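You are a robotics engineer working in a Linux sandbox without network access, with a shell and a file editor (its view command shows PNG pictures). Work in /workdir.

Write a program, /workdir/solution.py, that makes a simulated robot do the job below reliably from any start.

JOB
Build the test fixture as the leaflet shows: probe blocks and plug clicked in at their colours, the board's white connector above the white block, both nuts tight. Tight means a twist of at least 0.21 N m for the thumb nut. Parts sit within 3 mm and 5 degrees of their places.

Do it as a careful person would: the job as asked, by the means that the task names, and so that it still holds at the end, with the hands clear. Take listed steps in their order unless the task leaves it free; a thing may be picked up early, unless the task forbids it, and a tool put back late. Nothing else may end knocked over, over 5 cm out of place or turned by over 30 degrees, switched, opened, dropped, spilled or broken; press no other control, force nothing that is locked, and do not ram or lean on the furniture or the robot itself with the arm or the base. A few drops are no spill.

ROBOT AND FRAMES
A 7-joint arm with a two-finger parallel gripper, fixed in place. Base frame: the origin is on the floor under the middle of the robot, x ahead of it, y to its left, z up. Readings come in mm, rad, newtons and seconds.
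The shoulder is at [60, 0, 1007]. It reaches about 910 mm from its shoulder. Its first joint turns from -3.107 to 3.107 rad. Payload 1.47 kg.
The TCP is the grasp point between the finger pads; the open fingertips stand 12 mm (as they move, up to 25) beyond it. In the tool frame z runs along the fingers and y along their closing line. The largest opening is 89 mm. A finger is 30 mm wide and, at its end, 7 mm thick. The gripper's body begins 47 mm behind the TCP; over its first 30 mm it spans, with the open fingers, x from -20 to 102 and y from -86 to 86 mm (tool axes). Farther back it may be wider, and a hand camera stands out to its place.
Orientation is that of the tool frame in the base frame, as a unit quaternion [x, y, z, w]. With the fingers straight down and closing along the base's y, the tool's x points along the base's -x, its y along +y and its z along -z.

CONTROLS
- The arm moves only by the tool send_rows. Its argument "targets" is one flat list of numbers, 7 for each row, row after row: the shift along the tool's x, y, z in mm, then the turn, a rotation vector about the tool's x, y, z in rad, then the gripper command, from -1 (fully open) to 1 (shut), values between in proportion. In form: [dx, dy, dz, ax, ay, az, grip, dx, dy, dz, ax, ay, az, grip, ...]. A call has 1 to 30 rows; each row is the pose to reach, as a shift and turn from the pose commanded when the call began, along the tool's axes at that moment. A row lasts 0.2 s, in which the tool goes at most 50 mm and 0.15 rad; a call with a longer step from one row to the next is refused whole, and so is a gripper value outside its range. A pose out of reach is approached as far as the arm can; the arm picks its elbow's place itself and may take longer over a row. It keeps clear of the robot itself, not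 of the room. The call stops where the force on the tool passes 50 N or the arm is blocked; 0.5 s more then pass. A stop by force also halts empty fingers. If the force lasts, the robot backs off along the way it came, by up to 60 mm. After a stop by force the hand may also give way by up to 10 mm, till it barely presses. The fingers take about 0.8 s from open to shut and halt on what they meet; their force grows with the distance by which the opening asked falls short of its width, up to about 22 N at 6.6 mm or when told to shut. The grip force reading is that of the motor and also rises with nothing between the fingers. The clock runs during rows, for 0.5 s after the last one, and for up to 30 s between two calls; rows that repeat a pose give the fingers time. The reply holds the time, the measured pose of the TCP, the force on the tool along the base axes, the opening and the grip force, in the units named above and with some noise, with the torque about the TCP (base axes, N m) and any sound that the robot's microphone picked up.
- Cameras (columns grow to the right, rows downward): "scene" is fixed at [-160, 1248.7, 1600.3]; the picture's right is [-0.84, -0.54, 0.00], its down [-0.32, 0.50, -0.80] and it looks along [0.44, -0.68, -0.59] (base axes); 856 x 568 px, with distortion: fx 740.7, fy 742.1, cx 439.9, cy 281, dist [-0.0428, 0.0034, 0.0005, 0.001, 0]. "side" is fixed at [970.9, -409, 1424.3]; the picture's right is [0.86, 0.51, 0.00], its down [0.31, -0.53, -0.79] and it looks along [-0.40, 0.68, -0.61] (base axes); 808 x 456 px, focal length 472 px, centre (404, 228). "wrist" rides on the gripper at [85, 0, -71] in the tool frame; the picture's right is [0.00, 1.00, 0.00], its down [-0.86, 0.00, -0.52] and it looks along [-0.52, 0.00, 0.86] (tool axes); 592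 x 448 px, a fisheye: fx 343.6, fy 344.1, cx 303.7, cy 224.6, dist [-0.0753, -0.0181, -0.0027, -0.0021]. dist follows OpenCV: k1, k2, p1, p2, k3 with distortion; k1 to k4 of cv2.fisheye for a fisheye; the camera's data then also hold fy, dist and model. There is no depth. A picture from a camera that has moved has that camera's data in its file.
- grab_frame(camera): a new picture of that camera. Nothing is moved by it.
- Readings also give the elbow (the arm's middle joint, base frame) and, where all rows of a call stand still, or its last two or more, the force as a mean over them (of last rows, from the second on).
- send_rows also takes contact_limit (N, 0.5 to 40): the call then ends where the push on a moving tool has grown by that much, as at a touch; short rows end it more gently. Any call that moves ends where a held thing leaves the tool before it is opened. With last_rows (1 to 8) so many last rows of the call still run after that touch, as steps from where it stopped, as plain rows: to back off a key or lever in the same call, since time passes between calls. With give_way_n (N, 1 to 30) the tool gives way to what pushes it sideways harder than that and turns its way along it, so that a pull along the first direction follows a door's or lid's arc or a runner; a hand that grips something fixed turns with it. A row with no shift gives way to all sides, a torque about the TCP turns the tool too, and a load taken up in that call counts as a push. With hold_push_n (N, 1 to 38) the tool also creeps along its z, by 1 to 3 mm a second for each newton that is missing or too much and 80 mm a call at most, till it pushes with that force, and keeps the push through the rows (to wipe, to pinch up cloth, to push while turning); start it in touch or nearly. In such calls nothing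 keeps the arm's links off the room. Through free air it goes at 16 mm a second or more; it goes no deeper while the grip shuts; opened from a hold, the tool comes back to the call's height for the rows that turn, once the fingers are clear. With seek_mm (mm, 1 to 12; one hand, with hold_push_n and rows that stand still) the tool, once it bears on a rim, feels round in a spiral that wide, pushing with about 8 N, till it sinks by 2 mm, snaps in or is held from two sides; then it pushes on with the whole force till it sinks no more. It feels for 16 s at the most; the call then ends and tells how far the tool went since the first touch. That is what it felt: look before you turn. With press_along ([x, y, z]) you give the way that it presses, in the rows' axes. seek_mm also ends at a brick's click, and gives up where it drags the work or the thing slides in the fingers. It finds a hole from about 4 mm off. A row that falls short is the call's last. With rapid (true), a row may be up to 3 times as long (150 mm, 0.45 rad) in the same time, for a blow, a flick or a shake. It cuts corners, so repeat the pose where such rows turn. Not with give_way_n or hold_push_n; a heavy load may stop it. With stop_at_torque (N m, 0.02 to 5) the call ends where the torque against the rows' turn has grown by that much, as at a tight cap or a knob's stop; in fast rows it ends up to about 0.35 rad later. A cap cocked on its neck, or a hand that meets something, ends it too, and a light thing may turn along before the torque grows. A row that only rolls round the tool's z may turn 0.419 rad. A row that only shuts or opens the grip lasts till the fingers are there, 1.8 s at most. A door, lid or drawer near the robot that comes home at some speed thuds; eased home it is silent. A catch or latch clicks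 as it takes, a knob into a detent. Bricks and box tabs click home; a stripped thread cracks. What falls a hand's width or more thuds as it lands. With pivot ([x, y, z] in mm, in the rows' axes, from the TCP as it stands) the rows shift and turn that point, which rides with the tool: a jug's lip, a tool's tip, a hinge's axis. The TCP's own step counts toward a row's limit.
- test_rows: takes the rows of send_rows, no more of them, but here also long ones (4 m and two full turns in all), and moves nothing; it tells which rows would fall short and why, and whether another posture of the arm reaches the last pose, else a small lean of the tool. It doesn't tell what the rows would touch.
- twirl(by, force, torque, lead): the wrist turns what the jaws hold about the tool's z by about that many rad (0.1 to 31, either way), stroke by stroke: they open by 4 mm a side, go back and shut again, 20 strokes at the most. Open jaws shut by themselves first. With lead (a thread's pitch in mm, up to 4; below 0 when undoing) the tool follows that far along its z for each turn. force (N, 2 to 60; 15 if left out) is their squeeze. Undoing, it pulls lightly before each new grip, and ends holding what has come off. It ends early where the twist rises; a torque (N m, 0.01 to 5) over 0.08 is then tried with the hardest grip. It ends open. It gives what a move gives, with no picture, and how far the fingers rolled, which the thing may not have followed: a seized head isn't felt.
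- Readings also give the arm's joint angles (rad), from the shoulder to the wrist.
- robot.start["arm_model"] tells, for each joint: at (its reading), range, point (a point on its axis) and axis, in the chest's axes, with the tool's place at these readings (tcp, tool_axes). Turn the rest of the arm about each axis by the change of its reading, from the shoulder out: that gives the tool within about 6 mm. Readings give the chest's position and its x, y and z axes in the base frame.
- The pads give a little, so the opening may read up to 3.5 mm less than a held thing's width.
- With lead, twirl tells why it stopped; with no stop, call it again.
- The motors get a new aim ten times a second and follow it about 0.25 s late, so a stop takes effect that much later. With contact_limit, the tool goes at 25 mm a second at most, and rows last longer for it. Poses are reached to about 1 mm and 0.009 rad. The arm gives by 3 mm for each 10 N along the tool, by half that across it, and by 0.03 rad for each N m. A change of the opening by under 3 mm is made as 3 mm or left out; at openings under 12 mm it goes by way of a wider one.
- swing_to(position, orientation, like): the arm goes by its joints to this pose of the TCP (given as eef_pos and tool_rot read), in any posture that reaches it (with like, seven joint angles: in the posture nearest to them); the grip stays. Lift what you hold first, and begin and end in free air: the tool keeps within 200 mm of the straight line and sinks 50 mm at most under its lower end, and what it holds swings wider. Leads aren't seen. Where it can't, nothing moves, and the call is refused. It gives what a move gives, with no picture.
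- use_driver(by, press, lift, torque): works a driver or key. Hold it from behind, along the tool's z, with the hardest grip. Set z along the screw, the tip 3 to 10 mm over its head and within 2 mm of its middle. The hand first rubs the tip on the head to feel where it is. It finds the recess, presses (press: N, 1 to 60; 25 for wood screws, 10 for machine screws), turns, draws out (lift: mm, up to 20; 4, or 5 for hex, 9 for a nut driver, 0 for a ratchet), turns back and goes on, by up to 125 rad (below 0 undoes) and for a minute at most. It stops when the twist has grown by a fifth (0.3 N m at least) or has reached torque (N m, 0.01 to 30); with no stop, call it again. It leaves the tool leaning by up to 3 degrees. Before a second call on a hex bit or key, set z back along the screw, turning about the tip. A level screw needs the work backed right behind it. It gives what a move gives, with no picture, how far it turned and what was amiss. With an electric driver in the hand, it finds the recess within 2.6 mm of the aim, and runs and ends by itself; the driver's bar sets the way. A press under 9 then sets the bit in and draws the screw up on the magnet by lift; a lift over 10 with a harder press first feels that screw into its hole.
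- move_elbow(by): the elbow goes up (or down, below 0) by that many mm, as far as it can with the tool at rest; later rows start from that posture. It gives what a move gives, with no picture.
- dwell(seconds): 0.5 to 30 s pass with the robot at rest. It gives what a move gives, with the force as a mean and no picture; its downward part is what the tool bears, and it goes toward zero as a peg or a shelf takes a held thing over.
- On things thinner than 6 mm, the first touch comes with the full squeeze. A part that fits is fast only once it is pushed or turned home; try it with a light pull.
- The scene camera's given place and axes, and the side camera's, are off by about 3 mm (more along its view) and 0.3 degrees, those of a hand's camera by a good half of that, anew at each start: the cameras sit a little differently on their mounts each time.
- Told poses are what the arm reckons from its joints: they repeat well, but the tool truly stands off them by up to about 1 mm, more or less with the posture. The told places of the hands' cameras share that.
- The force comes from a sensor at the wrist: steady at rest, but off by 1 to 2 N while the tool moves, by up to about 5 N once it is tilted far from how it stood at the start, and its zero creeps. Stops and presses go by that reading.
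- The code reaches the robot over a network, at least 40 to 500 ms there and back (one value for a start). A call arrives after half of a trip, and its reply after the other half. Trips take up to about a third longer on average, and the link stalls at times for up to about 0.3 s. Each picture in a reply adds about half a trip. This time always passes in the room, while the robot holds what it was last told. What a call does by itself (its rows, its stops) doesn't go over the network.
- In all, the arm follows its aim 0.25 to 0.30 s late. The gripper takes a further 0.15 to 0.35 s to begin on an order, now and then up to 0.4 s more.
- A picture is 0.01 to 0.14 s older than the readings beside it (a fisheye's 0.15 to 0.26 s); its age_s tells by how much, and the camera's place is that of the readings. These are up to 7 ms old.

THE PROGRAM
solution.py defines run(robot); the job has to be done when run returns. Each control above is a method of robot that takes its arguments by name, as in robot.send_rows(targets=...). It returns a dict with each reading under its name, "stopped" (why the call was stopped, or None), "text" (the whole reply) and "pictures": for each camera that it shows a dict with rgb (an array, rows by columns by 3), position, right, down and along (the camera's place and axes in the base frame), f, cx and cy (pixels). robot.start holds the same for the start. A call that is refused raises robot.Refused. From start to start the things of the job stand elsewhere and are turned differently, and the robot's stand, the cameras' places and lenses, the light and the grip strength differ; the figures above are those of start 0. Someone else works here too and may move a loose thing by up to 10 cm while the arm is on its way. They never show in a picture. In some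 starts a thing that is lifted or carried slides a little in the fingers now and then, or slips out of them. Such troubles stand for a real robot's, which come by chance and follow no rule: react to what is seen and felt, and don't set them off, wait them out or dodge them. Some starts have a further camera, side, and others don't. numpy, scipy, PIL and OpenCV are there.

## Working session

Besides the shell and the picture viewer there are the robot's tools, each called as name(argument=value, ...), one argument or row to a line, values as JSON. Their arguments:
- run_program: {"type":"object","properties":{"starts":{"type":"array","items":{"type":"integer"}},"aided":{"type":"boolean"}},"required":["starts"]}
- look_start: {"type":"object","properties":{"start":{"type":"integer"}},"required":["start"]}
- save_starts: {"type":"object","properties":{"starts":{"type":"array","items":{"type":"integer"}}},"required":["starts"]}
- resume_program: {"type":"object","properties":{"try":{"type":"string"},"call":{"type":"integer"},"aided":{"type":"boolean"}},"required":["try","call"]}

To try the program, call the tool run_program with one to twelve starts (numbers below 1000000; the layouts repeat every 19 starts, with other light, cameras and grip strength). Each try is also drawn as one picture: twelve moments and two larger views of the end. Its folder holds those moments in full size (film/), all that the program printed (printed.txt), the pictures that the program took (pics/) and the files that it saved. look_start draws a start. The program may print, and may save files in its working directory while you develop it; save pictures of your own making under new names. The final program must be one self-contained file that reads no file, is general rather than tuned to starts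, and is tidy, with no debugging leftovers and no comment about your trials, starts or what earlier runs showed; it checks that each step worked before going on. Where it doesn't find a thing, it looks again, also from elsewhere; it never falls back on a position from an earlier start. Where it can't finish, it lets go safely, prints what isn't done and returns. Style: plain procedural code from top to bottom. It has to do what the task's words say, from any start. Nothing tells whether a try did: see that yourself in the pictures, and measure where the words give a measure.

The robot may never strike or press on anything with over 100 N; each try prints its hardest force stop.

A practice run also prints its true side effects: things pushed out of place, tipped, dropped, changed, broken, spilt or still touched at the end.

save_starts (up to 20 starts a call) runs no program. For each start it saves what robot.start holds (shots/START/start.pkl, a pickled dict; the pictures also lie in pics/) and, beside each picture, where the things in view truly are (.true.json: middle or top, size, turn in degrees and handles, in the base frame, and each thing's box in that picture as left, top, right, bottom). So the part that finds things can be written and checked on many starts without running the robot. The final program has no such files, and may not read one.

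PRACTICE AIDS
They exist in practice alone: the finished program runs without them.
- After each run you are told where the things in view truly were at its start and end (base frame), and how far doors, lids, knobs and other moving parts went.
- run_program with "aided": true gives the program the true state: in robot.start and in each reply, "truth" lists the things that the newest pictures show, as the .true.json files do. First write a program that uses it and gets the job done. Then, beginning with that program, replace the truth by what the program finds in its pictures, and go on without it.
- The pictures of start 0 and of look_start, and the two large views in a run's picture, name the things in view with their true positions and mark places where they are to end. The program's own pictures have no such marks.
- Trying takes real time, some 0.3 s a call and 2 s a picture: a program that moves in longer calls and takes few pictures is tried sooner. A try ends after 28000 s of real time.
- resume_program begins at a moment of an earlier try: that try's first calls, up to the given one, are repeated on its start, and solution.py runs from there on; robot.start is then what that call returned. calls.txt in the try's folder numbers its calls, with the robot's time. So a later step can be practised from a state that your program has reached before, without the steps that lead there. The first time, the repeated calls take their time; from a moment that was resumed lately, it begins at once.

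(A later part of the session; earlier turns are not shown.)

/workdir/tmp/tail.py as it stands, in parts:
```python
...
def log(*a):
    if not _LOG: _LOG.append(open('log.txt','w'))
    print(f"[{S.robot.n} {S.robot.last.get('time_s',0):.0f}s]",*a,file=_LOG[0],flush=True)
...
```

```bash
cd /workdir; cat src/h_build.py; cat tmp/tail.py; cat tmp/sab.py; cat tmp/mk.py
```

```text
# ---------------------------------------------------------------- taking a part

def holding(part):
    """The tool's pose that puts the held part at this pose."""
    return part @ inverse(S.held.pose)


def take(name, part, views, plan):
    """Has a last look at a part from just above, grips it and lifts it."""
    hover = raised(plan.take, CLUTTER)
    travel(hover)
    settle(hover)
    view = snap()
    if fit(looks(name, part), part, [view], (2, 2, 1, 0.02, 0.02, 0.03), (5, 3, 2), fixture())[1] < 0.25:
        raise Trouble(f"the {name} is no longer where it was")
    tool = refit(name, part, views + [view]) @ inverse(part) @ plan.take
    set_opening(plan.opening)
    move(raised(tool, 30))
    if feel(tool, 7, step=5) > 2.5:
        raise Trouble(f"the fingers met something on the way to the {name}")
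    set_opening(0)
    if abs(S.width - plan.width + 0.5) > 3.5:
        set_opening(plan.opening)
        raise Trouble(f"the {name} was not gripped as planned")
    held = plan.held.copy()
    held[[0, 2], 3] = (inverse(S.tool) @ tool @ plan.held)[[0, 2], 3]
    S.held = SimpleNamespace(name=name, width=S.width, pose=held, taken_at=S.tool)
    S.leads[name].pop(0)
    move(raised(S.aim, 30), step=10)


def look_in_hand():
    """Corrects the held part's pose where it has slid in the fingers. Gives the picture."""
    view, shape = snap(), SHAPES[S.held.name]
    tool, others = tool_of(view), fixture()
    part, closing = tool @ S.held.pose, tool[:3, 1]
    axes = pose(turn=np.arctan2(-closing[0], closing[1]) * UP)
    _, unmoved = fit(shape, part, [view], (0.7, 0.2, 0.7, 0.005, 0.01, 0.005), (5, 3, 2, 2), others, axes)
    starts, spread = [(2, 0), (5, 0), (10, 0)], (0.5, 0.2, 5, 0.005, 0.01, 0.005)
    if S.held.name in PLATES:  # of a small part, one picture only tells how far it has sunk
        starts, spread = starts + [(3, 0.2), (3, -0.2)], (5, 0.2, 5, 0.01, 0.15, 0.005)
    fits = [fit(shape, nudged(part, -drop * UP, pitch * closing), [view], spread, (20, 14, 8, 5, 3, 2, 2), others, axes)
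            for drop, pitch in starts]
    slid, score = max(fits, key=lambda found: found[1])
    if score > max(unmoved + 0.15, 0.45) and (S.held.name in PLATES or slid[2, 3] < part[2, 3] - 1.5):
        S.held.pose = inverse(tool) @ slid
    return view


def let_go():
    """Opens the fingers a little, lifts them clear and opens them wide."""
    S.held = None
    set_opening(min(S.width + RELEASE, FULL_OPENING))
    move(raised(S.aim, 20), step=10)
    move(raised(S.aim, max(20, 8 - clearance(S.wide, carry(S.aim, hand_points(0, 89))))))
    set_opening(FULL_OPENING)


def set_down(tool):
    """Sets the held part down at a free place of the bench, where it rests with the tool at about this pose."""
    part = tool @ S.held.pose
    sag = max(0, TABLE - carry(part, SHAPES[S.held.name].points)[:, 2].min())
    travel(raised(tool, 30 + sag))
    feel(raised(tool, -4), 4)
    S.leads[S.held.name].insert(0, part[:3, 3])
    let_go()


# ---------------------------------------------------------------- fitting a part in

def above(goal):
    """How far the held part is above goal."""
    return (S.tool @ S.held.pose)[2, 3] - goal[2, 3]


def click_in(goal):
    """Pushes a block or the plug into its socket. Tells whether it clicked home."""
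    S.heard = ""
    feel(holding(raised(goal, -6)), 4, step=2)
    if above(goal) > 2.5 and "snap" not in S.heard:
        press(25, seek_mm=4)
    for force in (25, 32):
        if above(goal) < 5 and "snap" not in S.heard:
            press(force, rows=8)
            press(1, rows=6)
    return "snap" in S.heard and above(goal) < 5


def slide_on(name, goal, entry):
    """Lowers a part past the rim that is entry above goal, feeling for the hole where it catches.

    Tells whether it got down to goal."""
    near = min(entry / 2, 5)
    feel(holding(raised(goal, max(entry - 8, -2))), 3, step=2)
    for _ in range(3):
        if above(goal) < entry - 5:
            for _ in range(2):
                if above(goal) > 1.5:
                    feel(raised(S.aim, -2 - above(goal)), 6, step=4)
        height = above(goal)
        if height < (2 if name in PLATES else near):
            return True
        press(8, seek_mm=4)
        if above(goal) > height - 1.5:
            break
    return above(goal) < near


def insert(name, goal):
    """Brings the held part to goal."""
    foot = SHAPES[name].points[:, 2].min()
    over = raised(goal, S.base[2, 3] + POST_TOP + HEADROOM + 4 - goal[2, 3] - foot)
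    for _ in range(2):
        travel(holding(over))
        if base_has_moved(look_in_hand()):
            set_down(S.held.taken_at)
            measure_base()
            raise Trouble("the base has been moved")
        if norm(gap(S.aim, holding(over))[0]) > 1:
            move(holding(over))
        move(holding(raised(goal, ENTRY[name] + 7)))
        settle(holding(raised(goal, ENTRY[name] + 7)), 0.3)
        home = click_in(goal) if name in CLICKS else slide_on(name, goal, ENTRY[name])
        if home and norm(gap(S.tool, holding(goal))[0][:2]) < 6:
            return
        move(raised(S.aim, ENTRY[name] + 12 - above(goal)), step=8)
    raise Trouble(f"the {name} did not go in")


def round_nut(nut):
    """The tool's pose with the fingers round a nut, as nearly upright as the arm can have it."""
    for lean in np.arange(0, 0.3, 0.02):
        tool = hand_down(carry(nut, (0, 0, 3)), bearing(nut[:3, 3]), -lean) @ pose((0, 0, 6 - fingertip(30)))
        if posture(raised(tool, 50)) is not None:
            return tool
    raise Stuck("a post is out of reach")


def tighten(goal):
    """Screws down a nut that stands on its post's thread till it is tight."""
    tool = round_nut(raised(goal, THREAD))
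    set_opening(46, wait=False)
    travel(raised(tool, 30))
    settle(raised(tool, 30), 0.3)
    feel(tool, 6, step=5)
    rolled, tight = 0, False
    while not tight and rolled < 90:
        reply = S.robot.twirl(by=31, force=15, torque=NUT_TORQUE, lead=NUT_PITCH)
        tight, rolled = "torque asked" in (note(reply) or ""), rolled + max(reply["fingers rolled"], 10)
        S.aim = S.tool
        set_opening(S.width, wait=False)
    let_go()
    if not (tight and seen_in_place("nut", goal)):
        raise Trouble("a nut did not run down to a tight seat")


def seen_in_place(name, goal):
    """Whether a part that has been let go of is at goal. Where one picture leaves doubt, it takes more."""
    views = [snap()]
    for _ in range(2):
        at, score = fit(SHAPES[name], goal, views, (1, 1, 2, 0.02, 0.02, 0.02), (8, 5, 3, 2, 2), fixture())
        shift, tilt = norm(gap(goal, at)[0]), norm(at[2, :2])
        if score > (0.2 if name == "pin" else 0.4) and shift < 2.5 and tilt < (0.02 if name in PLATES else 0.07):
            return True
        if len(views) == 1:
            views += look_at(goal[:3, 3])
    return False


# ---------------------------------------------------------------- the job

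def move_to_free_spot(name, part, views, clutter, avoid):
    """Moves a part that can't be fitted from where it lies to a better place, upright or else on its side."""
    spot = free_spot()
    for rests in ([STANDING], TUMBLES[name][:2] if part[2, 2] < -0.5 and name not in PLATES else []):
        goals = [pose(spot, yaw * UP) @ pose(turn=rest) for rest in rests for yaw in np.arange(24) * np.pi / 12]
        goals = [raised(goal, TABLE - carry(goal, SHAPES[name].points)[:, 2].min()) for goal in goals]
        heights = np.maximum(S.solid, map_clutter(best_views(S.survey, spot, 6), name, pose(spot)))
        plan = choose_grasp(name, part, clutter, goals, heights, avoid)
        if plan:
            avoid.append(plan.take)
            take(name, part, views, plan)
            return set_down(holding(plan.goal))
    raise Trouble(f"no way to grip the {name} was found")


def fetch(name, goal, avoid):
    """Finds a part and takes it so that it can go to goal. Gives goal, turned as suits the grasp."""
    for _ in range(4):
        part, views = locate(name, fallen=bool(avoid))
        S.leads[name].insert(0, part[:3, 3])
        clutter = map_clutter(views + best_views(S.survey, part[:3, 3], 3), name, part)
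        plan = choose_grasp(name, part, clutter, [goal @ turn for turn in turns_about(name)], S.solid, avoid)
        if plan:
            avoid.append(plan.take)
            take(name, part, views, plan)
            return plan.goal
        move_to_free_spot(name, part, views, clutter, avoid)
    raise Trouble(f"the {name} could not be taken")


def attempt(tries, step, *args):
    """Runs a step, and runs it again where it fails."""
    for _ in range(tries - 1):
        try:
            return step(*args)
        except Trouble as trouble:
            print(f"{trouble}; trying again")
    return step(*args)


def bring(name, place, avoid):
    """Takes a part to this place in the fixture and lets go of it."""
    if S.held:
        set_down(S.held.taken_at)
    goal = fetch(name, S.base @ place, avoid)
    insert(name, goal)
    attempt(2, let_go)
    if name not in CLICKS and not seen_in_place(name, goal):
        S.leads[name].insert(0, goal[:3, 3])
        raise Trouble(f"the {name} is not in its place")


def build_in(name, place):
    """One step of the leaflet."""
    attempt(9, bring, name, raised(place, THREAD) if name == "nut" else place, [])
    if name == "nut":
        attempt(3, tighten, S.base @ place)
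    S.placed.append((name, place))
    map_room()


def withdraw():
    """Puts down what the hand still holds and takes the open hand clear of everything."""
    try:
        if S.held:
            attempt(2, set_down, S.held.taken_at)
        heading = bearing(S.aim[:3, 3])
        attempt(2, travel, hand_down(around(heading, 420, TABLE + LOOK_HEIGHT), heading))
        set_opening(FULL_OPENING)
    except (Trouble, S.robot.Refused) as trouble:
        print(f"The hand could not be withdrawn: {trouble}.")


def run(robot):
    wake(robot)
    S.mount_error, S.mat_tint = np.eye(4), np.array([4.6, -MAT_REDNESS, -0.05])
    S.base, S.leaflet, S.placed, S.leads = None, None, [], {}
    map_room()
    try:
        raise_elbow()
        measure_base()
        for name, place in STEPS:
            build_in(name, pose(place))
        print("The fixture is built and both nuts are tight.")
    except (Trouble, Stuck, robot.Refused) as trouble:
        print(f"Stopped: {trouble}. Not done:", ", ".join(name for name, _ in STEPS[len(S.placed):]))
    withdraw()


# ======== dev tail
import sys as _sys, time as _time, pickle as _pk
_sys.path.insert(0,'/workdir/tmp')
from harness import Spy
TN={'base':'fixture base','plug':'orange coding plug','brass spacer':'short brass spacer','carrier':'brown carrier plate','pin':'locating pin','board':'sample board','black spacer':'long black spacer','clear plate':'clear pressure plate','nut':'thumb nut',**{c+' block':c+' probe block' for c in SOCKETS}}
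_LOG=[]; _STATE=[]
def log(*a):
    if not _LOG: _LOG.append(open('log.txt','w'))
    print(f"[{S.robot.n} {S.robot.last.get('time_s',0):.0f}s]",*a,file=_LOG[0],flush=True)
def _true(name,at):
    c=[t for t in S.robot.truth or [] if t['name']==TN[name]]
    if not c: return 'no truth'
    t=min(c,key=lambda t:norm(np.array(t['centre'])-at[:3,3]))
    return f"err {at[:3,3]-t['centre']} tilt {np.degrees(np.arccos(np.clip(at[2,2],-1,1))):.0f}/{t['tilt']} dyaw {0 if name in ROUND else (np.degrees(yaw_of(at))-t['yaw']+90)%180-90:.1f}"
def _keep(what,**k):
    _STATE.append(dict(what=what,pic=len(S.robot.meta)-1,call=S.robot.n,base=S.base,placed=list(S.placed),mount=S.mount_error,leaflet=S.leaflet,held=None if not S.held else dict(vars(S.held)),**k)); _pk.dump(_STATE,open('state.pkl','wb'))
def _wrap(name,after=None,before=None,tag=None):
    f=globals()[name]
    def g(*a,**k):
        old=S.robot.tag
        if tag: S.robot.tag=tag(*a,**k)
        b=before(*a,**k) if before else None
        try: r=f(*a,**k)
        except Trouble as t:
            log('!!',name,t); raise
        finally: S.robot.tag=old
        if after: after(r,b,*a,**k)
        return r
    globals()[name]=g
def _st(): r=S.robot.last; return f"F {np.array(r['force'])} w {S.width} {(r.get('stopped') or '')[:90]} {r.get('heard') or ''}"
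def _rel(): return '' if not S.held or S.base is None else f"part {carry(inverse(S.base),(S.tool@S.held.pose)[:3,3])}"
_wrap('survey',lambda r,b,*a:log('survey',len(S.survey)),tag=lambda *a:'survey')
_wrap('measure_base',lambda r,b:(log('base',S.base[:3,3],_true('base',raised(S.base,33)),'leaflet',None if S.leaflet is None else S.leaflet[:2,3]),_keep('base')),tag=lambda:'base')
_wrap('locate',lambda r,b,n,fallen:(log('located',n,r[0][:3,3],_true(n,r[0]),'fallen'*fallen),_keep('located',name=n,part=r[0])),tag=lambda n,fallen:'look '+n)
_wrap('choose_grasp',lambda p,b,n,*a:log('plan',None if p is None else f"cost {p.cost:.1f} w {p.width}/{p.opening} tip {carry(inverse(p.held),(0,0,fingertip(p.width)))} lean {np.degrees(np.arccos(np.clip(-p.held[2,2],-1,1))):.0f} spin {polar(p.take)[5]:.1f} t {_time.process_time()-b:.1f}"),lambda *a:_time.process_time())
_wrap('refit',lambda r,b,n,p,v:len(v)>2 and (log('refit',gap(p,r)[0],_true(n,r),f'hover {fit(looks(n,p),p,v[-1:],(2,2,1,.02,.02,.03),(5,3,2))[1]:.2f}'),_keep('hover',name=n,part=r)))
_wrap('take',lambda r,b,*a:log('taken',_st()),tag=lambda n,*a:'hover '+n)
def _lih(r,b):
    d=inverse(b)@S.held.pose
    log('inhand',_true(S.held.name,S.tool@b),'' if np.allclose(b,S.held.pose) else f'SLID {S.held.pose[:3,3]-b[:3,3]} {np.degrees(turn_of(d))} '+_true(S.held.name,S.tool@S.held.pose)); _keep('inhand',before=b)
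_wrap('look_in_hand',_lih,lambda:S.held.pose.copy(),tag=lambda:'held '+S.held.name)
_wrap('feel',lambda r,b,*a,**k:log('  feel',f'left {r:.1f}',_rel(),_st()))
_wrap('press',lambda r,b,*a,**k:log('  press',_rel(),_st()))
_wrap('tighten',lambda r,b,*a:log('tighten',r)); _wrap('round_nut',lambda r,b,*a:log('round nut',r[:3,3],f'lean {np.degrees(np.arccos(min(1,-r[2,2]))):.1f}'))
_note=note
def note(r):
    if 'rolled' in r.get('text',''): log('  twirl',np.array(r['eef_pos']),r['force'],r['ft_torque'],r.get('stopped'),r.get('heard'),{k:v for k,v in r.items() if 'roll' in k})
    if r.get('heard') not in (None,'snap') or (r.get('stopped') and not any(k in r['stopped'] for k in('as much as was asked','it sank','torque asked'))): log('  !! reply',r.get('heard'),r.get('stopped'),r['eef_pos'])
    return _note(r)
_fit=fit
def fit(*a,**k): S.last_fit=_fit(*a,**k); return S.last_fit
_wrap('seen_in_place',lambda r,b,n,g:(log('seen',f'{S.last_fit[1]:.2f}',*gap(g,S.last_fit[0]),_true(n,g),'' if r else '!! NOT IN PLACE'),_keep('seen',name=n,goal=g)),tag=lambda n,g:'done '+n)
_wrap('look_for',lambda r,b,n,l,f,d:f and _keep('lookfor',name=n,lead=l,found=r and r[0]))
_wrap('base_has_moved',lambda r,b,v:r and log('BASE MOVED')); _wrap('free_spot',lambda r,b:log('free spot',r)); _wrap('look_at',lambda r,b,p:log('look',p[:2].round(),len(r)))
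_wrap('travel'); _wrap('move'); _wrap('insert'); _wrap('set_down',lambda r,b,*a:log('set down'))
_wrap('build_in',lambda r,b,n,p:log('== done',n))
_run=run
def run(robot):
    spy=Spy(robot); S.robot=spy; t0=_time.time()
    try: _run(spy)
    except Exception as e:
        import traceback; log('!! CRASH',traceback.format_exc()); print('CRASH',repr(e),[(t.name,t.lineno) for t in traceback.extract_tb(e.__traceback__)][-3:])
    print('calls',spy.n,'pics',len(spy.meta),'time',spy.last.get('time_s'),'real',round(_time.time()-t0))


# ======== dev: deliberate drops
_rng=np.random.default_rng(); _DROP={}; _send=send; _take=take
def take(name,*a):
    _DROP.pop('at',None)
    k=len(S.placed)
    if 'set' not in _DROP: _DROP['set']=set(range(int(_rng.integers(3)),16,3)); log('drop set',_DROP['set'])
    r=_take(name,*a)
    if k in _DROP['set']: _DROP['set'].remove(k); _DROP['at']=_rng.uniform(0.1,1) if _rng.random()<0.65 else 1.0
    return r
def send(aims,**o):
    if S.held and 'at' in _DROP and len(aims)>3 and norm(aims[0][:2,3]-aims[-1][:2,3])>20:
        k=int(np.clip(_DROP.pop('at')*len(aims)-2,0,len(aims)-2)); back=inverse(S.aim); aims=aims[:k+4]
        g=float(np.clip(1-2*(S.width+12)/89,-1,1))
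        t=[float(v) for i,aim in enumerate(aims) for v in (*(back@aim)[:3,3],*turn_of(back@aim),S.grip if i<k else g)]
        note(S.robot.send_rows(targets=t)); S.aim=S.tool; S.grip=g
        name,S.held=S.held.name,None; S.leads[name].insert(0,np.r_[S.tool[:2,3],TABLE]); log('!! DROPPED',name,S.tool[:3,3],'base',carry(inverse(S.base),S.tool[:3,3]))
        raise Trouble('dropped '+name)
    return _send(aims,**o)
_bi=build_in
def build_in(name,place):
    try: _bi(name,place)
    except (Trouble,Stuck) as t:
        if name not in CLICKS and name!='nut': raise
        log('!! SKIPPED',name,t); print('skipped',name,t); S.placed.append((name,place))
def tighten(goal): pass
import sys; sys.path.insert(0,'/workdir/tmp')
from harness import source
s=source()
if 'final' not in sys.argv: s+=open('/workdir/tmp/tail.py').read()
for f in sys.argv[1:]:
    if f.endswith('.py'): s+=open(f).read()
open('/workdir/solution.py','w').write(s); compile(s,'solution.py','exec'); print(len(s.splitlines()),'lines')
```

```bash
cd /workdir; ls runs/022; ls runs/022/* | head -20; cat tmp/logs.py; cat tmp/ev.py; cat tmp/harness.py
```

```text
import sys,re,glob,collections
seen=collections.defaultdict(list); hov=collections.defaultdict(list)
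for d in sys.argv[1:]:
    name=None; L=open(d+'/log.txt').read().splitlines(); out=[]; looks=0
    for l in L:
        m=re.search(r'located ([a-z ]+) \[',l)
        if m: name=m.group(1)
        m=re.search(r'seen ([\d.]+) \[([^\]]*)\]',l)
        if m: seen[name].append((float(m.group(1)),round(max(abs(float(x)) for x in m.group(2).split()),1)))
        m=re.search(r'hover ([\d.]+)',l)
        if m: hov[name].append(float(m.group(1)))
        flag=any(k in l for k in('!!','SLID','BASE','free spot','set down','None','tighten False')) or bool('survey' in l and name)
        m=re.search(r'plan cost ([\d.]+)',l); flag|=bool(m and float(m.group(1))>4)
        m=re.search(r'(inhand|refit .*\]) err \[([^\]]*)\] tilt (\d+)/(\d+)',l)
        if m:
            e=max(abs(float(x)) for x in m.group(2).split()); t=int(m.group(4)); t=min(t,180-t)
            flag|=(2<e<60) or abs(t-int(m.group(3)))>3 and e<60
        flag|='press' in l and 'it sank and bears again' not in l or ('press' in l and ('block' in name or name=='plug') and 'snap' not in l)
        if flag: out.append(f'   {name}: '+re.sub(r'; the commanded.*','',re.sub(r' +',' ',l))[:190])
    print(d,L[-1][:40],'presses',sum('press' in l for l in L),'inhand',sum('inhand' in l for l in L)); print('\n'.join(out[:25]))
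for n in seen: print(f'{n:13s} seen min {min(seen[n])} maxoff {max(o for s,o in seen[n])} hover min {min(hov[n])}')
import sys; sys.path.insert(0,'/workdir/tmp')
from harness import *
exec(source()); S.mount_error=np.eye(4); S.width=89
TN={'base':'fixture base','plug':'orange coding plug','brass spacer':'short brass spacer','carrier':'brown carrier plate','pin':'locating pin','board':'sample board','black spacer':'long black spacer','clear plate':'clear pressure plate','nut':'thumb nut',**{c+' block':c+' probe block' for c in SOCKETS}}
def views_of(D):
    for d in D:
        S.width=d['r'].get('width',89); S.tool=pose(d['r']['eef_pos'],Rotation.from_quat(d['r']['tool_rot']).as_rotvec()); d['v']=view_of(d['c'])
    return D
def things(D):
    T=[]
    for d in D:
        for t in d['truth'] or []:
            if not any(t['name']==u['name'] and norm(np.array(t['centre'])-u['centre'])<3 for u in T): T.append(t)
    return T
def err(name,at,T):
    c=[t for t in T if t['name']==TN[name]]
    if not c: return None,np.array([999,0,0]),0,0
    t=min(c,key=lambda t:norm(np.array(t['centre'])-at[:3,3])); e=at[:3,3]-t['centre']+(33*UP if name=='base' else 0)
    per=360 if name in('base','board') else 180
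    dy=0 if name in ROUND else (np.degrees(yaw_of(at))-t['yaw']+per/2)%per-per/2
    return t,e,dy,np.degrees(np.arccos(min(1,abs(at[2,2]))))-t['tilt']
def draw(v,shape,at,others=(),sc=3,pad=25,size=None):
    P,sl,off,w,ag=edges_in(v,shape,at,2,others); uv=project(v,P); al=project(v,carry(at,shape.points))
    lo=np.clip(al.min(0)-pad,0,[560,420]).astype(int); hi=np.clip(al.max(0)+pad,lo+10,v.image.shape[1::-1]).astype(int)
    if size: sc=min(size/(hi-lo))
    im=cv2.resize(v.image[lo[1]:hi[1],lo[0]:hi[0]].clip(0,255).astype(np.uint8),None,fx=sc,fy=sc,interpolation=cv2.INTER_CUBIC)
    for p,a,ww in zip(uv,ag,w):
        col=((255,255,0) if ww>.2 else (120,120,120)) if np.isnan(a) else (0,255,0) if a>.5 else (255,0,255)
        cv2.circle(im,tuple(((p-lo+.5)*sc).astype(int)),1,col,-1)
    if size:
        o=np.zeros((size,size,3),np.uint8); o[:im.shape[0],:im.shape[1]]=im[:size,:size]; return o
    return im
def sheet(ims,cols,f='/workdir/tmp/v.png'):
    ims=list(ims)
    while len(ims)%cols: ims.append(ims[0]*0)
    cv2.imwrite(f,np.vstack([np.hstack(ims[i:i+cols]) for i in range(0,len(ims),cols)])[...,::-1])
def label(im,s): cv2.putText(im,s,(2,12),0,.42,(255,255,0)); return im
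RUNS=[f'runs/009_start{k}' for k in(19,20,21,23,28,30)]+[f'runs/011_start{k}' for k in(22,24,26,27,29)]
def load_some(d,idx):
    import json
    meta=pickle.load(open(d+'/meta.pkl','rb'))
    fs=[f for f in sorted(glob.glob(d+'/pics/*.png'),key=lambda f:int(f.split('/')[-1].split('_')[0])) if not f.split('/')[-1].startswith('000')]
    fs=fs[len(fs)-len(meta):] if len(fs)>len(meta) else fs; out=[]
    for i in (idx if not callable(idx) else [k for k,m in enumerate(meta) if idx(k,m)]):
        c=json.load(open(fs[i][:-3]+'json'))
        for k in('position','right','down','along','dist'):
            if k in c: c[k]=np.array(c[k],float)
        c['rgb']=cv2.imread(fs[i])[...,::-1].copy(); out.append(dict(meta[i],c=c,file=fs[i],i=i))
    return views_of(out)
def restore(st):
    S.base,S.placed,S.mount_error,S.leaflet=st['base'],st['placed'],st['mount'],st['leaflet']
def states(d): return pickle.load(open(d+'/state.pkl','rb'))
import sys, pickle, time, numpy as np, glob
np.set_printoptions(suppress=True,linewidth=200,precision=2)
def source(skip=()):
    return ''.join(open(f).read() for f in sorted(glob.glob('/workdir/src/*.py')) if not any(k in f for k in skip))
class Spy:
    def __init__(s,robot):
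        s._r=robot; s.start=robot.start; s.Refused=robot.Refused; s.last=robot.start; s.meta=[]; s.tag=''; s.truth=robot.start.get('truth'); s.n=0
    def __getattr__(s,name):
        f=getattr(s._r,name)
        def call(**kw):
            r=f(**kw); s.n+=1
            if r.get('truth'): s.truth=r['truth']
            if name=='grab_frame':
                s.meta.append(dict(tag=s.tag,cam=kw['camera'],call=s.n,truth=r.get('truth'),r={k:v for k,v in s.last.items() if k in('eef_pos','tool_rot','width','joint angles','time_s')}))
                pickle.dump(s.meta,open('meta.pkl','wb'))
            elif 'eef_pos' in r: s.last=r
            return r
        return call
def load(d):
    import json,cv2
    meta=pickle.load(open(d+'/meta.pkl','rb')); out=[]
    fs=[f for f in sorted(glob.glob(d+'/pics/*.png'),key=lambda f:int(f.split('/')[-1].split('_')[0])) if not f.split('/')[-1].startswith('000')]
    fs=fs[len(fs)-len(meta):] if len(fs)>len(meta) else fs
    for m,f in zip(meta,fs):
        c=json.load(open(f[:-3]+'json'))
        for k in('position','right','down','along','dist'):
            if k in c: c[k]=np.array(c[k],float)
        c['rgb']=cv2.imread(f)[...,::-1].copy(); out.append(dict(m,c=c,file=f))
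    return outls: cannot access 'runs/022': No such file or directory
ls: cannot access 'runs/022/*': No such file or directory
```

```bash
cd /workdir; ls runs | tail -30; df -h . | tail -1; grep -n '' runs/022_start87/log.txt | sed 's/  */ /g' | cut -c1-200 | sed -n 20,75p
```

```text
017_start51
017_start53
017_start76
017_start80
018_start39
019_start77
019_start78
019_start79
019_start83
019_start85
019_start86
019_start89
019_start95
020_start78
021_start81
021_start87
021_start88
021_start90
021_start91
021_start92
021_start93
021_start94
022_start81
022_start87
022_start88
022_start90
022_start91
022_start92
022_start93
022_start94
/dev/vda        252G  4.5G   77G   6% /
20:[104 152s] inhand err [-0.22 -0.49 -0.13] tilt 0/0 dyaw -0.3 
21:[110 160s] feel left 7.7 part [-50.99 -0.33 22.65] F [0. 0. 0.8] w 34.0 stopped in row 10: the force on the tool changed by as much as was asked; the commanded po 
22:[111 163s] press part [-50.95 -0.11 21.16] F [-9.8 -4.4 24.3] w 34.0 snap
23:[112 164s] press part [-51. -0.06 21.16] F [-1.6 -1.3 4.5] w 34.0 
24:[116 170s] == done red block
25:[123 178s] look [460. 335.] 2
26:[123 178s] located yellow block [460.34 335.37 759.03] err [0.34 0.37 0.03] tilt 0/0 dyaw -0.5 
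27:[123 178s] plan cost 2.3 w 34/50 tip [ 0. 0. -8.] lean 0 spin -1.4 t 0.4
28:[132 188s] refit [-0.22 -0.06 0.22] err [0.12 0.31 0.25] tilt 0/0 dyaw -0.7 hover 0.96
29:[135 193s] feel left -0.1 F [ 0.4 -0.4 -0.2] w 50.0 
30:[137 196s] taken F [ 0.1 0. -0.5] w 34.0 
31:[140 202s] !! DROPPED yellow block [484.4 180.5 928.2] base [-16.32 0.15 156.19]
32:[140 202s] !! travel dropped yellow block
33:[140 202s] !! insert dropped yellow block
34:[147 208s] look [484. 180.] 2
35:[147 208s] located yellow block [491.15 189.66 793.25] err [0.15 0.66 0.25] tilt 75/79 dyaw 6.9 fallen
36:[147 208s] plan cost 10.9 w 34/50 tip [-4. 0. 4.] lean 52 spin 0.6 t 0.7
37:[156 220s] refit [-0.02 0. 0.01] err [0.13 0.66 0.26] tilt 75/79 dyaw 6.5 hover 0.90
38:[159 224s] feel left 0.2 F [-0.1 -0.4 -0.1] w 49.7 
39:[161 227s] taken F [ 0. -0.3 -0.2] w 34.0 
40:[167 239s] inhand err [-0.27 0.28 0.67] tilt 0/3 dyaw 0.6 
41:[169 241s] !! reply None stopped in row 2: the force on the tool passed its limit at 59 N (the readings are from after the stop); the commanded pose is now the measured one [514.7, 202.7, 854.4]
42:[169 241s] !! move the arm stopped: stopped in row 2: the force on the tool passed its limit at 59 N (the readings are from after the stop); the commanded pose is now the measured one
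43:[169 241s] !! insert the arm stopped: stopped in row 2: the force on the tool passed its limit at 59 N (the readings are from after the stop); the commanded pose is now the measured one
44:[174 255s] feel left 3.9 part [-5.26 3.01 21.15] F [-0.5 0. 0.4] w 34.0 stopped in row 14: the force on the tool changed by as much as was asked; the commanded po 
45:[178 260s] set down
46:[185 268s] look [491. 190.] 2
47:[185 268s] located yellow block [491.57 188.96 792.94] err [ 0.57 0.96 -0.06] tilt 76/79 dyaw 9.4 fallen
48:[185 268s] plan cost 12.9 w 34/50 tip [-4. 0. 4.] lean 52 spin 0.6 t 0.9
49:[191 277s] refit [ 0.18 -0.02 0.33] err [0.75 0.94 0.27] tilt 77/79 dyaw 7.6 hover 0.89
50:[194 282s] feel left -0.8 F [ 0. -0.5 0.1] w 50.0 
51:[196 285s] taken F [ 0.1 -0.3 -0.5] w 34.0 
52:[202 296s] inhand err [ 0.24 -0.26 1.46] tilt 0/3 dyaw 0.6 
53:[204 299s] !! reply None stopped in row 2: the force on the tool passed its limit at 63 N (the readings are from after the stop); the commanded pose is now the measured one [515.3, 201.9, 848.2]
54:[204 299s] !! move the arm stopped: stopped in row 2: the force on the tool passed its limit at 63 N (the readings are from after the stop); the commanded pose is now the measured one
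55:[204 299s] !! insert the arm stopped: stopped in row 2: the force on the tool passed its limit at 63 N (the readings are from after the stop); the commanded pose is now the measured one
56:[209 313s] feel left 5.3 part [-3.84 2.85 22.59] F [ 0.3 -0.2 -0.1] w 34.0 
57:[213 318s] set down
58:[220 326s] look [492. 189.] 2
59:[220 326s] located yellow block [492.47 189.95 793.66] err [0.47 0.95 0.66] tilt 74/76 dyaw 4.9 fallen
60:[220 326s] plan cost 12.9 w 34/50 tip [-4. 0. 4.] lean 52 spin 0.6 t 0.9
61:[229 338s] refit [0.14 0.02 0.05] err [0.61 0.96 0.71] tilt 74/76 dyaw 3.7 hover 0.90
62:[232 342s] feel left 0.3 F [ 0.2 0.2 -0.1] w 50.4 
63:[234 346s] taken F [-0.2 0. 0. ] w 34.0 
64:[240 357s] inhand err [ 0.39 -0.73 1.44] tilt 0/2 dyaw -0.3 
65:[242 360s] !! reply None stopped in row 2: the force on the tool passed its limit at 71 N (the readings are from after the stop); the commanded pose is now the measured one [516.3, 204.3, 854.7]
66:[242 360s] !! move the arm stopped: stopped in row 2: the force on the tool passed its limit at 71 N (the readings are from after the stop); the commanded pose is now the measured one
67:[242 360s] !! insert the arm stopped: stopped in row 2: the force on the tool passed its limit at 71 N (the readings are from after the stop); the commanded pose is now the measured one
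68:[247 374s] feel left 6.3 part [-5.79 1.87 23.98] F [ 0.1 -0.5 0. ] w 33.1 stopped in row 14: the force on the tool changed by as much as was asked; the commanded po 
69:[251 379s] set down
70:[258 387s] look [492. 190.] 2
71:[258 387s] located yellow block [492.8 188.36 792.69] err [ 0.8 0.36 -0.31] tilt 76/78 dyaw 5.8 fallen
72:[258 387s] plan cost 12.9 w 34/50 tip [-4. 0. 4.] lean 52 spin 0.6 t 0.9
73:[266 398s] refit [ 0.12 -0.03 0.25] err [ 0.92 0.33 -0.06] tilt 77/78 dyaw 4.0 hover 0.90
74:[269 402s] feel left 0.2 F [-0.1 -0.1 0. ] w 50.0 
75:[271 405s] taken F [ 0.3 -0.4 -0.6] w 34.0 
```

```bash
cd /workdir; cat > tmp/sl.py <<'E'
import sys,re
d,a,b=sys.argv[1],int(sys.argv[2]),int(sys.argv[3])
for i,l in enumerate(open(d+'/log.txt').read().splitlines()):
    if a<=i<=b:
        l=re.sub(r' +',' ',l); l=re.sub(r'stopped in row \d+: the force on the tool changed by as much.*','TOUCH',l); l=re.sub(r'; the commanded.*one','',l); l=re.sub(r'\(the readings.*stop\)','',l)
        if re.search(r'!! (insert|travel|take|move) ',l) and 'dropped' in l: continue
        print(i,l[:150])
E
grep -n 'DROPPED\|SKIPPED\|== done' runs/022_start88/log.txt | sed 's/  */ /g' | cut -c1-130; python tmp/sl.py runs/022_start88 28 62
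```

```text
22:[109 156s] == done plug
32:[143 210s] == done red block
40:[163 237s] !! DROPPED yellow block [496.4 442.8 927.3] base [-16.94 0.52 155.28]
106:[483 686s] !! SKIPPED yellow block no way to grip the yellow block was found
116:[518 751s] == done blue block
127:[554 797s] == done white block
134:[575 826s] !! DROPPED brass spacer [385.8 574.2 922.5] base [-188.26 -11.67 150.49]
149:[623 887s] == done brass spacer
28 [132 188s] inhand err [-0.63 0.32 0.7 ] tilt 0/0 dyaw 0.1 
29 [138 196s] feel left 10.5 part [-51.78 0.27 25.48] F [-0.1 0.2 0.1] w 34.0 TOUCH
30 [139 204s] press part [-51.98 0.3 21.58] F [1.5 2.6 0.2] w 34.0 stopped in row 5: it sank and bears again, or is held from two sides; the commanded po
31 [143 210s] == done red block
32 [149 219s] look [241. 317.] 2
33 [149 219s] located yellow block [241.38 317.24 759.04] err [-0.62 0.24 0.04] tilt 0/0 dyaw 0.6 
34 [149 219s] plan cost 2.3 w 34/50 tip [ 0. 0. -8.] lean 0 spin -0.4 t 0.4
35 [156 226s] refit [ 0.04 -0.1 0.09] err [-0.58 0.14 0.13] tilt 0/0 dyaw 0.6 hover 0.94
36 [159 230s] feel left -0.7 F [ 0. -0.1 -0.1] w 50.0 
37 [161 233s] taken F [ 0.1 0.1 -0.4] w 34.0 
38 [163 237s] !! reply thud None [496.4, 442.8, 927.3]
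39 [163 237s] !! DROPPED yellow block [496.4 442.8 927.3] base [-16.94 0.52 155.28]
42 [169 245s] look [496. 443.] 2
43 [175 252s] look [362. 467.] 2
44 [175 252s] located yellow block [361.52 466.41 752.17] err [-0.48 1.41 0.17] tilt 90/90 dyaw -28.9 fallen
45 [175 252s] plan cost 12.3 w 34/42 tip [-4. 0. 4.] lean 52 spin 1.5 t 0.6
46 [183 264s] refit [-0.04 0.01 -0.22] err [-0.52 1.42 -0.06] tilt 90/90 dyaw -1.8 hover 0.95
47 [186 268s] feel left -0.1 F [0.3 0.2 0.3] w 41.6 
48 [188 271s] taken F [ 0.2 0.3 -0.1] w 34.0 
49 [193 278s] inhand err [-1.13 0.86 1.29] tilt 1/0 dyaw 0.8 
50 [194 280s] !! reply None stopped in row 3: the force on the tool passed its limit at 50 N  [509.8, 424.7, 863.1]
51 [194 280s] !! move the arm stopped: stopped in row 3: the force on the tool passed its limit at 50 N 
52 [194 280s] !! insert the arm stopped: stopped in row 3: the force on the tool passed its limit at 50 N 
53 [198 289s] feel left 4.2 part [-114.74 -94.18 -19.98] F [0.3 0. 1.2] w 34.0 TOUCH
54 [202 294s] set down
55 [209 303s] look [362. 467.] 2
56 [209 303s] located yellow block [362.42 466.38 752.17] err [-0.58 1.38 0.17] tilt 90/90 dyaw -26.0 fallen
57 [209 303s] plan None
58 [241 340s] survey 10
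59 [241 340s] free spot [190.1 481.9 740. ]
60 [241 340s] plan None
61 [241 340s] plan None
62 [248 361s] look [362. 466.] 2
```

```bash
cd /workdir; for s in 81 90 91 92 93 94; do echo "--- $s"; grep -n 'DROPPED\|SKIPPED\|== done' runs/022_start$s/log.txt | sed 's/  */ /g' | sed 's/\[[0-9]* [0-9]*s\]//; s/== done//' | cut -c1-110 | tr '\n' ';'; echo; done
```

```text
--- 81
13:  plug;21: !! DROPPED red block [542.8 61.3 926.9] base [-161.44 35.34 154.9 ];51:  red block;61:  yellow block;71:  blue block;78: !! DROPPED white block [501.2 -98.6 928.1] base [ -1.52 -6.17 156.1 ];259: !! SKIPPED white block no way to grip the white block was found;351:  brass spacer;
--- 90
13:  plug;23:  red block;30: !! DROPPED yellow block [449.2 -69. 843.9] base [ -13.59 -151.5 71.89];43:  yellow block;53:  blue block;64:  white block;72: !! DROPPED brass spacer [ 563. -217.7 924.7] base [-116.37 5.02 152.69];86:  brass spacer;97:  brass spacer;108:  carrier;115: !! DROPPED pin [420.3 -17.5 836.5] base [ 11.51 -204.95 64.49];139:  pin;149:  pin;159:  board;166: !! DROPPED black spacer [ 553.4 -212.8 943.3] base [-107.14 -0.56 171.29];
--- 91
13:  plug;21: !! DROPPED red block [428.9 370.4 927.5] base [-50.92 1. 155.5 ];46:  red block;57:  yellow block;68:  blue block;76: !! DROPPED white block [413.4 424.5 927.1] base [-48.14 57.2 155.1 ];100:  white block;111:  brass spacer;122:  brass spacer;129: !! DROPPED carrier [589.6 252.8 910.6] base [ 63.25 -162.16 138.59];143:  carrier;153:  pin;
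--- 92
13:  plug;23:  red block;31: !! DROPPED yellow block [516.1 328.4 927.6] base [-17.51 -0.2 155.61];44:  yellow block;55:  blue block;65:  white block;73: !! DROPPED brass spacer [598.2 288.7 925.4] base [-108.27 -9.12 153.41];86:  brass spacer;97:  brass spacer;108:  carrier;116: !! DROPPED pin [404.6 337.2 925.8] base [ 82.22 50.42 153.8 ];129:  pin;157:  pin;168:  board;175: !! DROPPED black spacer [593.7 281.9 942.3] base [-107.98 -0.97 170.31];298:  black spacer;
--- 93
11: !! DROPPED plug [564.4 311.4 928.5] base [-87.92 -44.68 156.5 ];72: !! SKIPPED plug no way to grip the plug was found;82:  red block;93:  yellow block;101: !! DROPPED blue block [376.1 356. 853.6] base [ 22.08 -203.89 81.6 ];116:  blue block;126:  white block;137:  brass spacer;145: !! DROPPED brass spacer [457.8 149.1 925.4] base [ 99.93 4.49 153.39];
--- 94
13:  plug;20: !! DROPPED red block [445.1 40. 854.1] base [ 81.16 171.82 82.1 ];34:  red block;44:  yellow block;54:  blue block;62: !! DROPPED white block [ 438.3 -133.7 927.7] base [ 51.86 0.47 155.7 ];86:  white block;97:  brass spacer;108:  brass spacer;115: !! DROPPED carrier [ 377.6 -142.3 912.8] base [ -9.44 -0.17 140.8 ];128:  carrier;138:  pin;148:  pin;155: !! DROPPED board [ 386.4 -140.4 923.5] base [ -0.47 0.57 151.5 ];168:  board;179:  black spacer;190:  black spacer;197: !! DROPPED clear plate [557.6 79.5 880.8] base [197.83 196.38 108.81];
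```

```bash
cd /workdir; cat tmp/t12.py | head -50
```

```text
exec(open('/workdir/tmp/ev.py').read())
from geo import start
wake(SimpleNamespace(start=start(0)))
CAL=pickle.load(open('tmp/cal.pkl','rb')); FITS=pickle.load(open('tmp/fits.pkl','rb'))
for r in (RUNS if len(sys.argv)<2 else [x for x in RUNS if x[-2:] in sys.argv[1:]]):
    D=views_of(load(r)); S.survey=[d['v'] for d in D if d['tag']=='survey']; byf={d['file']:d['v'] for d in D}
    S.mount_error,S.base=CAL[r]; t0=time.time(); S.leaflet=find_leaflet(S.survey); S.placed=[]
    print(r,'leaflet',None if S.leaflet is None else (S.leaflet[:2,3],round(np.degrees(yaw_of(S.leaflet)))),f'{time.time()-t0:.1f}s',[(t['centre'],t['yaw']) for t in things(D) if 'leaf' in t['name']])
    F=[f for f in FITS if f[0]==r]
    for name,place in STEPS:
        map_room(); f=next((f for f in F if f[1]==name),None)
        if f:
            F=[g for g in F if g is not f]; vs=[byf[x] for x in f[4]]; part=refit(name,f[2],vs)
            t0=time.time(); cl=map_clutter(vs+best_views(S.survey,part[:3,3],3),name,part); t1=time.time()
            p=choose_grasp(name,part,cl,[S.base@pose(place)@t for t in turns_about(name)],S.solid,[]); t2=time.time()
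            if p is None:
                survey=lambda s:0; spot=pose(free_spot()-SHAPES[name].points[:,2].min()*UP); print('   stage',spot[:3,3])
                p=choose_grasp(name,part,cl,[spot@pose(turn=y*UP) for y in np.arange(24)*np.pi/12],np.maximum(S.solid,map_clutter(best_views(S.survey,spot[:3,3],6),name,spot)),[]); t2=time.time()
            if p is None: print('  ',name,'NONE',part[:3,3],f'{t2-t1:.1f}')
            else:
                g=inverse(p.held); tipw=carry(g,(0,0,fingertip(p.width)))
                snag=clearance(cl,carry(p.take,hand_points(p.width,p.opening)))
                print(f'   {name:13s} cost {p.cost:.1f} w {p.width}/{p.opening} tip {tipw} lean {np.degrees(np.arccos(-g[2,2])):.0f} take tilt {np.degrees(np.arccos(min(1,-p.take[2,2]))):.0f} spin {polar(p.take)[5]:.1f}->{polar(p.goal@g)[5]:.1f} clr {snag:.1f} r {distance_out(part[:3,3]):.0f} t {t1-t0:.1f}+{t2-t1:.1f}')
        S.placed.append((name,pose(place)))
```

```bash
cd /workdir; python tmp/sl.py runs/022_start90 166 185; echo; python tmp/sl.py runs/022_start92 175 200;  python tmp/sl.py runs/022_start92 283 312
```

```text
168 [615 904s] look [ 553. -213.] 2
169 [621 911s] look [ 640. -335.] 2
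170 [621 911s] located black spacer [ 640.07 -335.18 748.71] err [-0.93 -0.18 0.71] tilt 90/90 dyaw 0.0 fallen
171 [621 911s] plan None
172 [654 957s] survey 10
173 [654 957s] free spot [604.1 -18.1 740. ]
174 [654 957s] plan None
175 [654 957s] plan None
176 [661 972s] look [ 640. -335.] 2
177 [661 972s] located black spacer [ 640.1 -335.21 748.7 ] err [-0.9 -0.21 0.7 ] tilt 90/90 dyaw 0.0 fallen
178 [661 972s] plan None
179 [696 1022s] survey 11
180 [696 1022s] free spot [604.1 -18.1 740. ]
181 [696 1022s] plan None
182 [696 1022s] plan None
183 [703 1036s] look [ 640. -335.] 2
184 [703 1036s] located black spacer [ 640.03 -335.29 748.78] err [-0.97 -0.29 0.78] tilt 90/90 dyaw 0.0 fallen
185 [703 1036s] plan None

177 [674 991s] look [594. 282.] 2
178 [681 1002s] look [218. 595.] 2
179 [681 1002s] located black spacer [218.29 594.58 764.98] err [ 0.29 -0.42 -1.02] tilt 0/0 dyaw 0.0 fallen
180 [681 1002s] plan cost 1.3 w 18/34 tip [0. 0. 4.5] lean 0 spin -0.2 t 0.0
181 [688 1010s] refit [-0.03 -0.06 0.77] err [ 0.26 -0.47 -0.25] tilt 0/0 dyaw 0.0 hover 0.85
182 [691 1015s] feel left -0.6 F [-0.2 -0.5 0.1] w 34.0 
183 [693 1018s] taken F [-0.5 -0.3 -0.1] w 17.6 
184 [697 1024s] inhand err [-0.44 0.06 -0.44] tilt 0/0 dyaw 0.0 
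185 [703 1032s] feel left -0.0 part [-107.61 -0.07 109.96] F [-0.6 -0.3 -0.2] w 17.2 
186 [704 1033s] feel left 53.8 part [-108.34 -0.99 101.86] F [-0.5 -0.4 1. ] w 16.4 TOUCH
187 [705 1035s] feel left 53.9 part [-108.36 -0.76 101.86] F [-0.4 0. 1.4] w 16.4 TOUCH
188 [706 1042s] press part [-108.03 1.27 101.57] F [0.1 0.1 1.7] w 16.4 stopped in row 5: it sank and bears again, or is held from two sides; the commande
189 [711 1047s] inhand err [-0.14 0.02 -0.84] tilt 0/1 dyaw 0.0 
190 [717 1054s] feel left -0.2 part [-107.64 -0.51 109.76] F [-0.3 -0.4 0.2] w 16.4 
191 [718 1056s] feel left 53.2 part [-107.89 -0.66 101.46] F [-0.6 -0.5 1.6] w 16.4 TOUCH
192 [719 1057s] feel left 53.5 part [-108.03 -0.66 101.46] F [-0.6 -0.6 1.6] w 16.4 TOUCH
193 [720 1065s] press part [-108.25 1.47 101.37] F [0.1 0.1 1.6] w 16.4 stopped in row 5: it sank and bears again, or is held from two sides; the commande
194 [721 1066s] !! insert the black spacer did not go in
195 [725 1076s] feel left 3.4 part [375.89 -72.59 -6.83] F [-0.3 -0.3 0.9] w 16.4 TOUCH
196 [729 1081s] set down
197 [735 1087s] look [218. 595.] 2
198 [735 1087s] located black spacer [217.9 595.3 765.9] err [-0.1 0.3 -0.1] tilt 0/0 dyaw 0.0 fallen
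199 [735 1087s] plan cost 1.3 w 18/34 tip [0. 0. 4.5] lean 0 spin 0.7 t 0.1
200 [742 1096s] refit [-0.19 -0.1 0.3 ] err [-0.28 0.19 0.21] tilt 0/0 dyaw 0.0 hover 0.75
283 [976 1557s] feel left 0.2 part [-107.74 0.03 110.23] F [-0.9 -0.3 0.2] w 18.1 
284 [977 1559s] feel left 53.1 part [-108.71 -0.64 100.83] F [ 0.7 -0.5 -0.3] w 17.6 TOUCH
285 [978 1560s] feel left 53.1 part [-108.39 -1.27 101.13] F [ 0.6 -0.5 1.1] w 17.6 TOUCH
286 [979 1578s] press part [-107.38 0.46 98.73] F [ 1.3 -2.7 10.6] w 16.8 
287 [980 1579s] feel left 51.2 part [-108.2 0.04 99.23] F [-0.1 -0.5 2.5] w 16.4 TOUCH
288 [981 1581s] feel left 51.0 part [-108.67 0.22 99.03] F [-0.4 -0.8 2.2] w 16.4 TOUCH
289 [982 1598s] press part [-109.48 -0.37 97.33] F [-3.1 0.5 9.2] w 16.4 
290 [983 1599s] feel left 49.7 part [-109.47 -0.58 97.74] F [-0.2 1.2 2.1] w 16.4 TOUCH
291 [984 1600s] feel left 49.7 part [-109.57 -0.59 97.74] F [0.1 2.5 2.2] w 16.4 TOUCH
292 [985 1618s] press part [-108.9 0.67 97.24] F [-0.3 2.4 8. ] w 16.4 
293 [990 1623s] inhand err [-0.07 0.3 -3.68] tilt 0/3 dyaw 0.0 
294 [996 1630s] feel left -0.1 part [-107.84 -0.02 109.93] F [-0.2 -0.3 0.2] w 16.4 
295 [997 1634s] feel left 0.5 part [-108.03 0.06 48.53] F [-0.7 -0.9 1.8] w 16.4 
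296 [1003 1641s] seen 0.86 [-0.25 0.02 0.8 ] [-0. 0.01 -0. ] err [ 0.21 0.05 -0.01] tilt 0/0 dyaw 0.0 
297 [1003 1641s] == done black spacer
298 [1036 1681s] survey 10
299 [1042 1691s] look [667. 252.] 2
300 [1042 1691s] located black spacer [667.4 252.32 748.72] err [-0.6 0.32 0.72] tilt 90/90 dyaw 0.0 
301 [1042 1691s] plan None
302 [1073 1735s] survey 9
303 [1073 1735s] free spot [ 62. 598.1 740. ]
304 [1073 1735s] plan None
305 [1073 1735s] plan None
306 [1079 1749s] look [667. 252.] 2
307 [1079 1749s] located black spacer [667.17 252.27 748.71] err [-0.83 0.27 0.71] tilt 90/90 dyaw 0.0 
308 [1079 1749s] plan None
309 [1111 1793s] survey 9
310 [1111 1793s] free spot [ 62. 598.1 740. ]
311 [1111 1793s] plan None
312 [1111 1793s] plan None
```

```bash
cd /workdir; python tmp/sl.py runs/022_start92 200 283 | grep -v 'look \|located\|refit\|set down\|feel left -0\|feel left 0\.' | cut -c1-120; grep -n 'base \[' runs/022_start92/log.txt | head -2
```

```text
202 [747 1104s] taken F [-0.4 -0.3 -0.4] w 17.6 
203 [751 1111s] inhand err [-0. -0.19 0.11] tilt 0/1 dyaw 0.0 
205 [758 1121s] feel left 53.5 part [-108.16 -0.89 101.91] F [-0.4 -0.3 0.8] w 17.2 TOUCH
206 [759 1122s] feel left 53.5 part [-108.49 -1.23 101.51] F [ 1.6 -0.6 0.7] w 16.8 TOUCH
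207 [760 1140s] press part [-108.78 -2.08 100.03] F [ -9.5 -12.3 10.4] w 16.4 
208 [765 1144s] inhand err [ 0.09 0.4 -1.49] tilt 1/2 dyaw 0.0 
210 [772 1154s] feel left 52.9 part [-108.7 -1.03 100.71] F [ 0.4 -0.5 1.8] w 16.4 TOUCH
211 [773 1155s] feel left 52.7 part [-108.87 -1.71 100.71] F [-0.8 -0.8 1.8] w 16.4 TOUCH
212 [774 1172s] press part [-108.54 1.16 99.51] F [0.2 1.3 9.9] w 16.4 
213 [775 1174s] !! insert the black spacer did not go in
214 [779 1183s] feel left 2.5 part [376.37 -68.15 -7.28] F [-0.4 -0.2 0.8] w 16.4 TOUCH
218 [789 1195s] plan cost 1.3 w 18/34 tip [0. 0. 4.5] lean 0 spin -0.8 t 0.1
221 [801 1212s] taken F [-0.5 -0.4 -0.1] w 16.8 
222 [805 1218s] inhand err [-0.2 0.02 -0.17] tilt 0/0 dyaw 0.0 
224 [812 1227s] feel left 53.5 part [-108.84 -0.13 101.74] F [-0.6 -0.8 0.9] w 16.8 TOUCH
225 [813 1229s] feel left 53.7 part [-108.75 -0.29 101.74] F [-0.5 -0.8 1.2] w 16.8 TOUCH
226 [814 1246s] press part [-107.29 0.7 100.24] F [ 0.1 -3.2 9.8] w 16.8 
227 [819 1251s] inhand err [-0.74 -0.38 -1.07] tilt 1/2 dyaw 0.0 
229 [826 1261s] feel left 53.5 part [-108.09 0.39 101.04] F [-0.7 -0.5 1.2] w 16.4 TOUCH
230 [827 1262s] feel left 52.9 part [-108.27 -0.08 100.94] F [-0.6 -0.5 1.6] w 16.4 TOUCH
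231 [828 1279s] press part [-108.02 -1.34 99.54] F [ -5.9 -13.5 10.3] w 16.4 
232 [830 1282s] !! insert the black spacer did not go in
233 [834 1291s] feel left 2.6 part [376.79 -69.41 -7.26] F [-0.6 -0.6 0.9] w 16.4 TOUCH
237 [844 1304s] plan cost 1.3 w 18/34 tip [0. 0. 4.5] lean 0 spin -1.3 t 0.1
240 [856 1322s] taken F [-0.8 -0.6 0.1] w 18.1 
241 [860 1328s] inhand err [-0.47 0.24 -0.44] tilt 0/0 dyaw 0.0 
243 [867 1337s] feel left 53.1 part [-108.9 -0.78 101.57] F [-0.4 -0.5 1. ] w 18.1 TOUCH
244 [868 1338s] feel left 53.4 part [-109.03 -0.85 101.37] F [-0.2 -0.5 1.2] w 17.6 TOUCH
245 [869 1356s] press part [-108.96 -0.31 100.17] F [4.2 1.8 6.1] w 16.8 
246 [874 1360s] inhand err [ 0.58 0.09 -0.53] tilt 1/1 dyaw 0.0 
248 [881 1370s] feel left 52.9 part [-108.35 -0.23 100.87] F [-1. -0.6 1.1] w 16.4 TOUCH
249 [882 1371s] feel left 52.8 part [-108.48 -0.2 100.77] F [-0.3 -0.6 1.5] w 16.4 TOUCH
250 [883 1389s] press part [-108.62 -1.89 99.77] F [ -3.8 -12.2 9.4] w 16.4 
251 [885 1392s] !! insert the black spacer did not go in
252 [889 1401s] feel left 2.8 part [376.19 -67.64 -7.33] F [-0.7 -0.6 0.7] w 16.4 TOUCH
256 [899 1415s] plan cost 1.3 w 18/34 tip [0. 0. 4.5] lean 0 spin 1.3 t 0.1
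259 [908 1430s] taken F [-0.7 -0.4 0. ] w 17.6 
260 [912 1436s] inhand err [ 0.39 -0.16 -0.49] tilt 0/0 dyaw 0.0 
262 [919 1445s] feel left 53.3 part [-107.89 -0.73 101.42] F [ 0.2 -0.9 1.3] w 17.6 TOUCH
263 [920 1447s] feel left 53.3 part [-107.87 -1.08 101.32] F [ 0.3 -1.1 2.1] w 17.6 TOUCH
264 [921 1464s] press part [-107.6 2.34 99.65] F [4.7 4.3 8.7] w 16.4 
265 [922 1465s] feel left 51.9 part [-107.6 2.26 99.95] F [ 0.1 -0.5 2.6] w 16.4 TOUCH
266 [923 1466s] feel left 52.0 part [-107.73 2.19 99.95] F [ 0.1 -0.7 2.5] w 16.4 TOUCH
267 [924 1475s] press part [-109.26 -0.75 99.24] F [-0.8 -0.8 2. ] w 16.8 stopped in row 5: it sank and bears again, or 
268 [929 1480s] inhand err [ 0.49 0.22 -2.09] tilt 0/4 dyaw 0.0 
270 [936 1490s] feel left 52.2 part [-108.41 -0.87 99.52] F [-0.6 -0.7 1.8] w 16.8 TOUCH
271 [937 1491s] feel left 51.5 part [-108.58 -0.97 99.52] F [-0.8 -0.4 1.8] w 16.8 TOUCH
272 [938 1498s] press part [-108.27 1.63 99.14] F [0.1 0.2 1.7] w 16.8 stopped in row 5: it sank and bears again, or is 
273 [939 1500s] !! insert the black spacer did not go in
274 [943 1510s] feel left 1.9 part [377.51 -67.21 -8.38] F [-0.6 -0.5 0.9] w 16.8 TOUCH
278 [954 1524s] plan cost 1.4 w 18/34 tip [0. 0. 4.5] lean 0 spin 1.8 t 0.1
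281 [966 1543s] taken F [-0.8 -0.2 -0.1] w 18.1 
282 [970 1550s] inhand err [-0.23 -0.63 -0.18] tilt 0/1 dyaw 0.0 
2:[46 72s] base [501.05 337.35 771.99] err [ 0.05  0.35 -0.01] tilt 0/0 dyaw -0.4 leaflet [612.72 512.95]
31:[134 215s] !! DROPPED yellow block [516.1 328.4 927.6] base [-17.51  -0.2  155.61]
```

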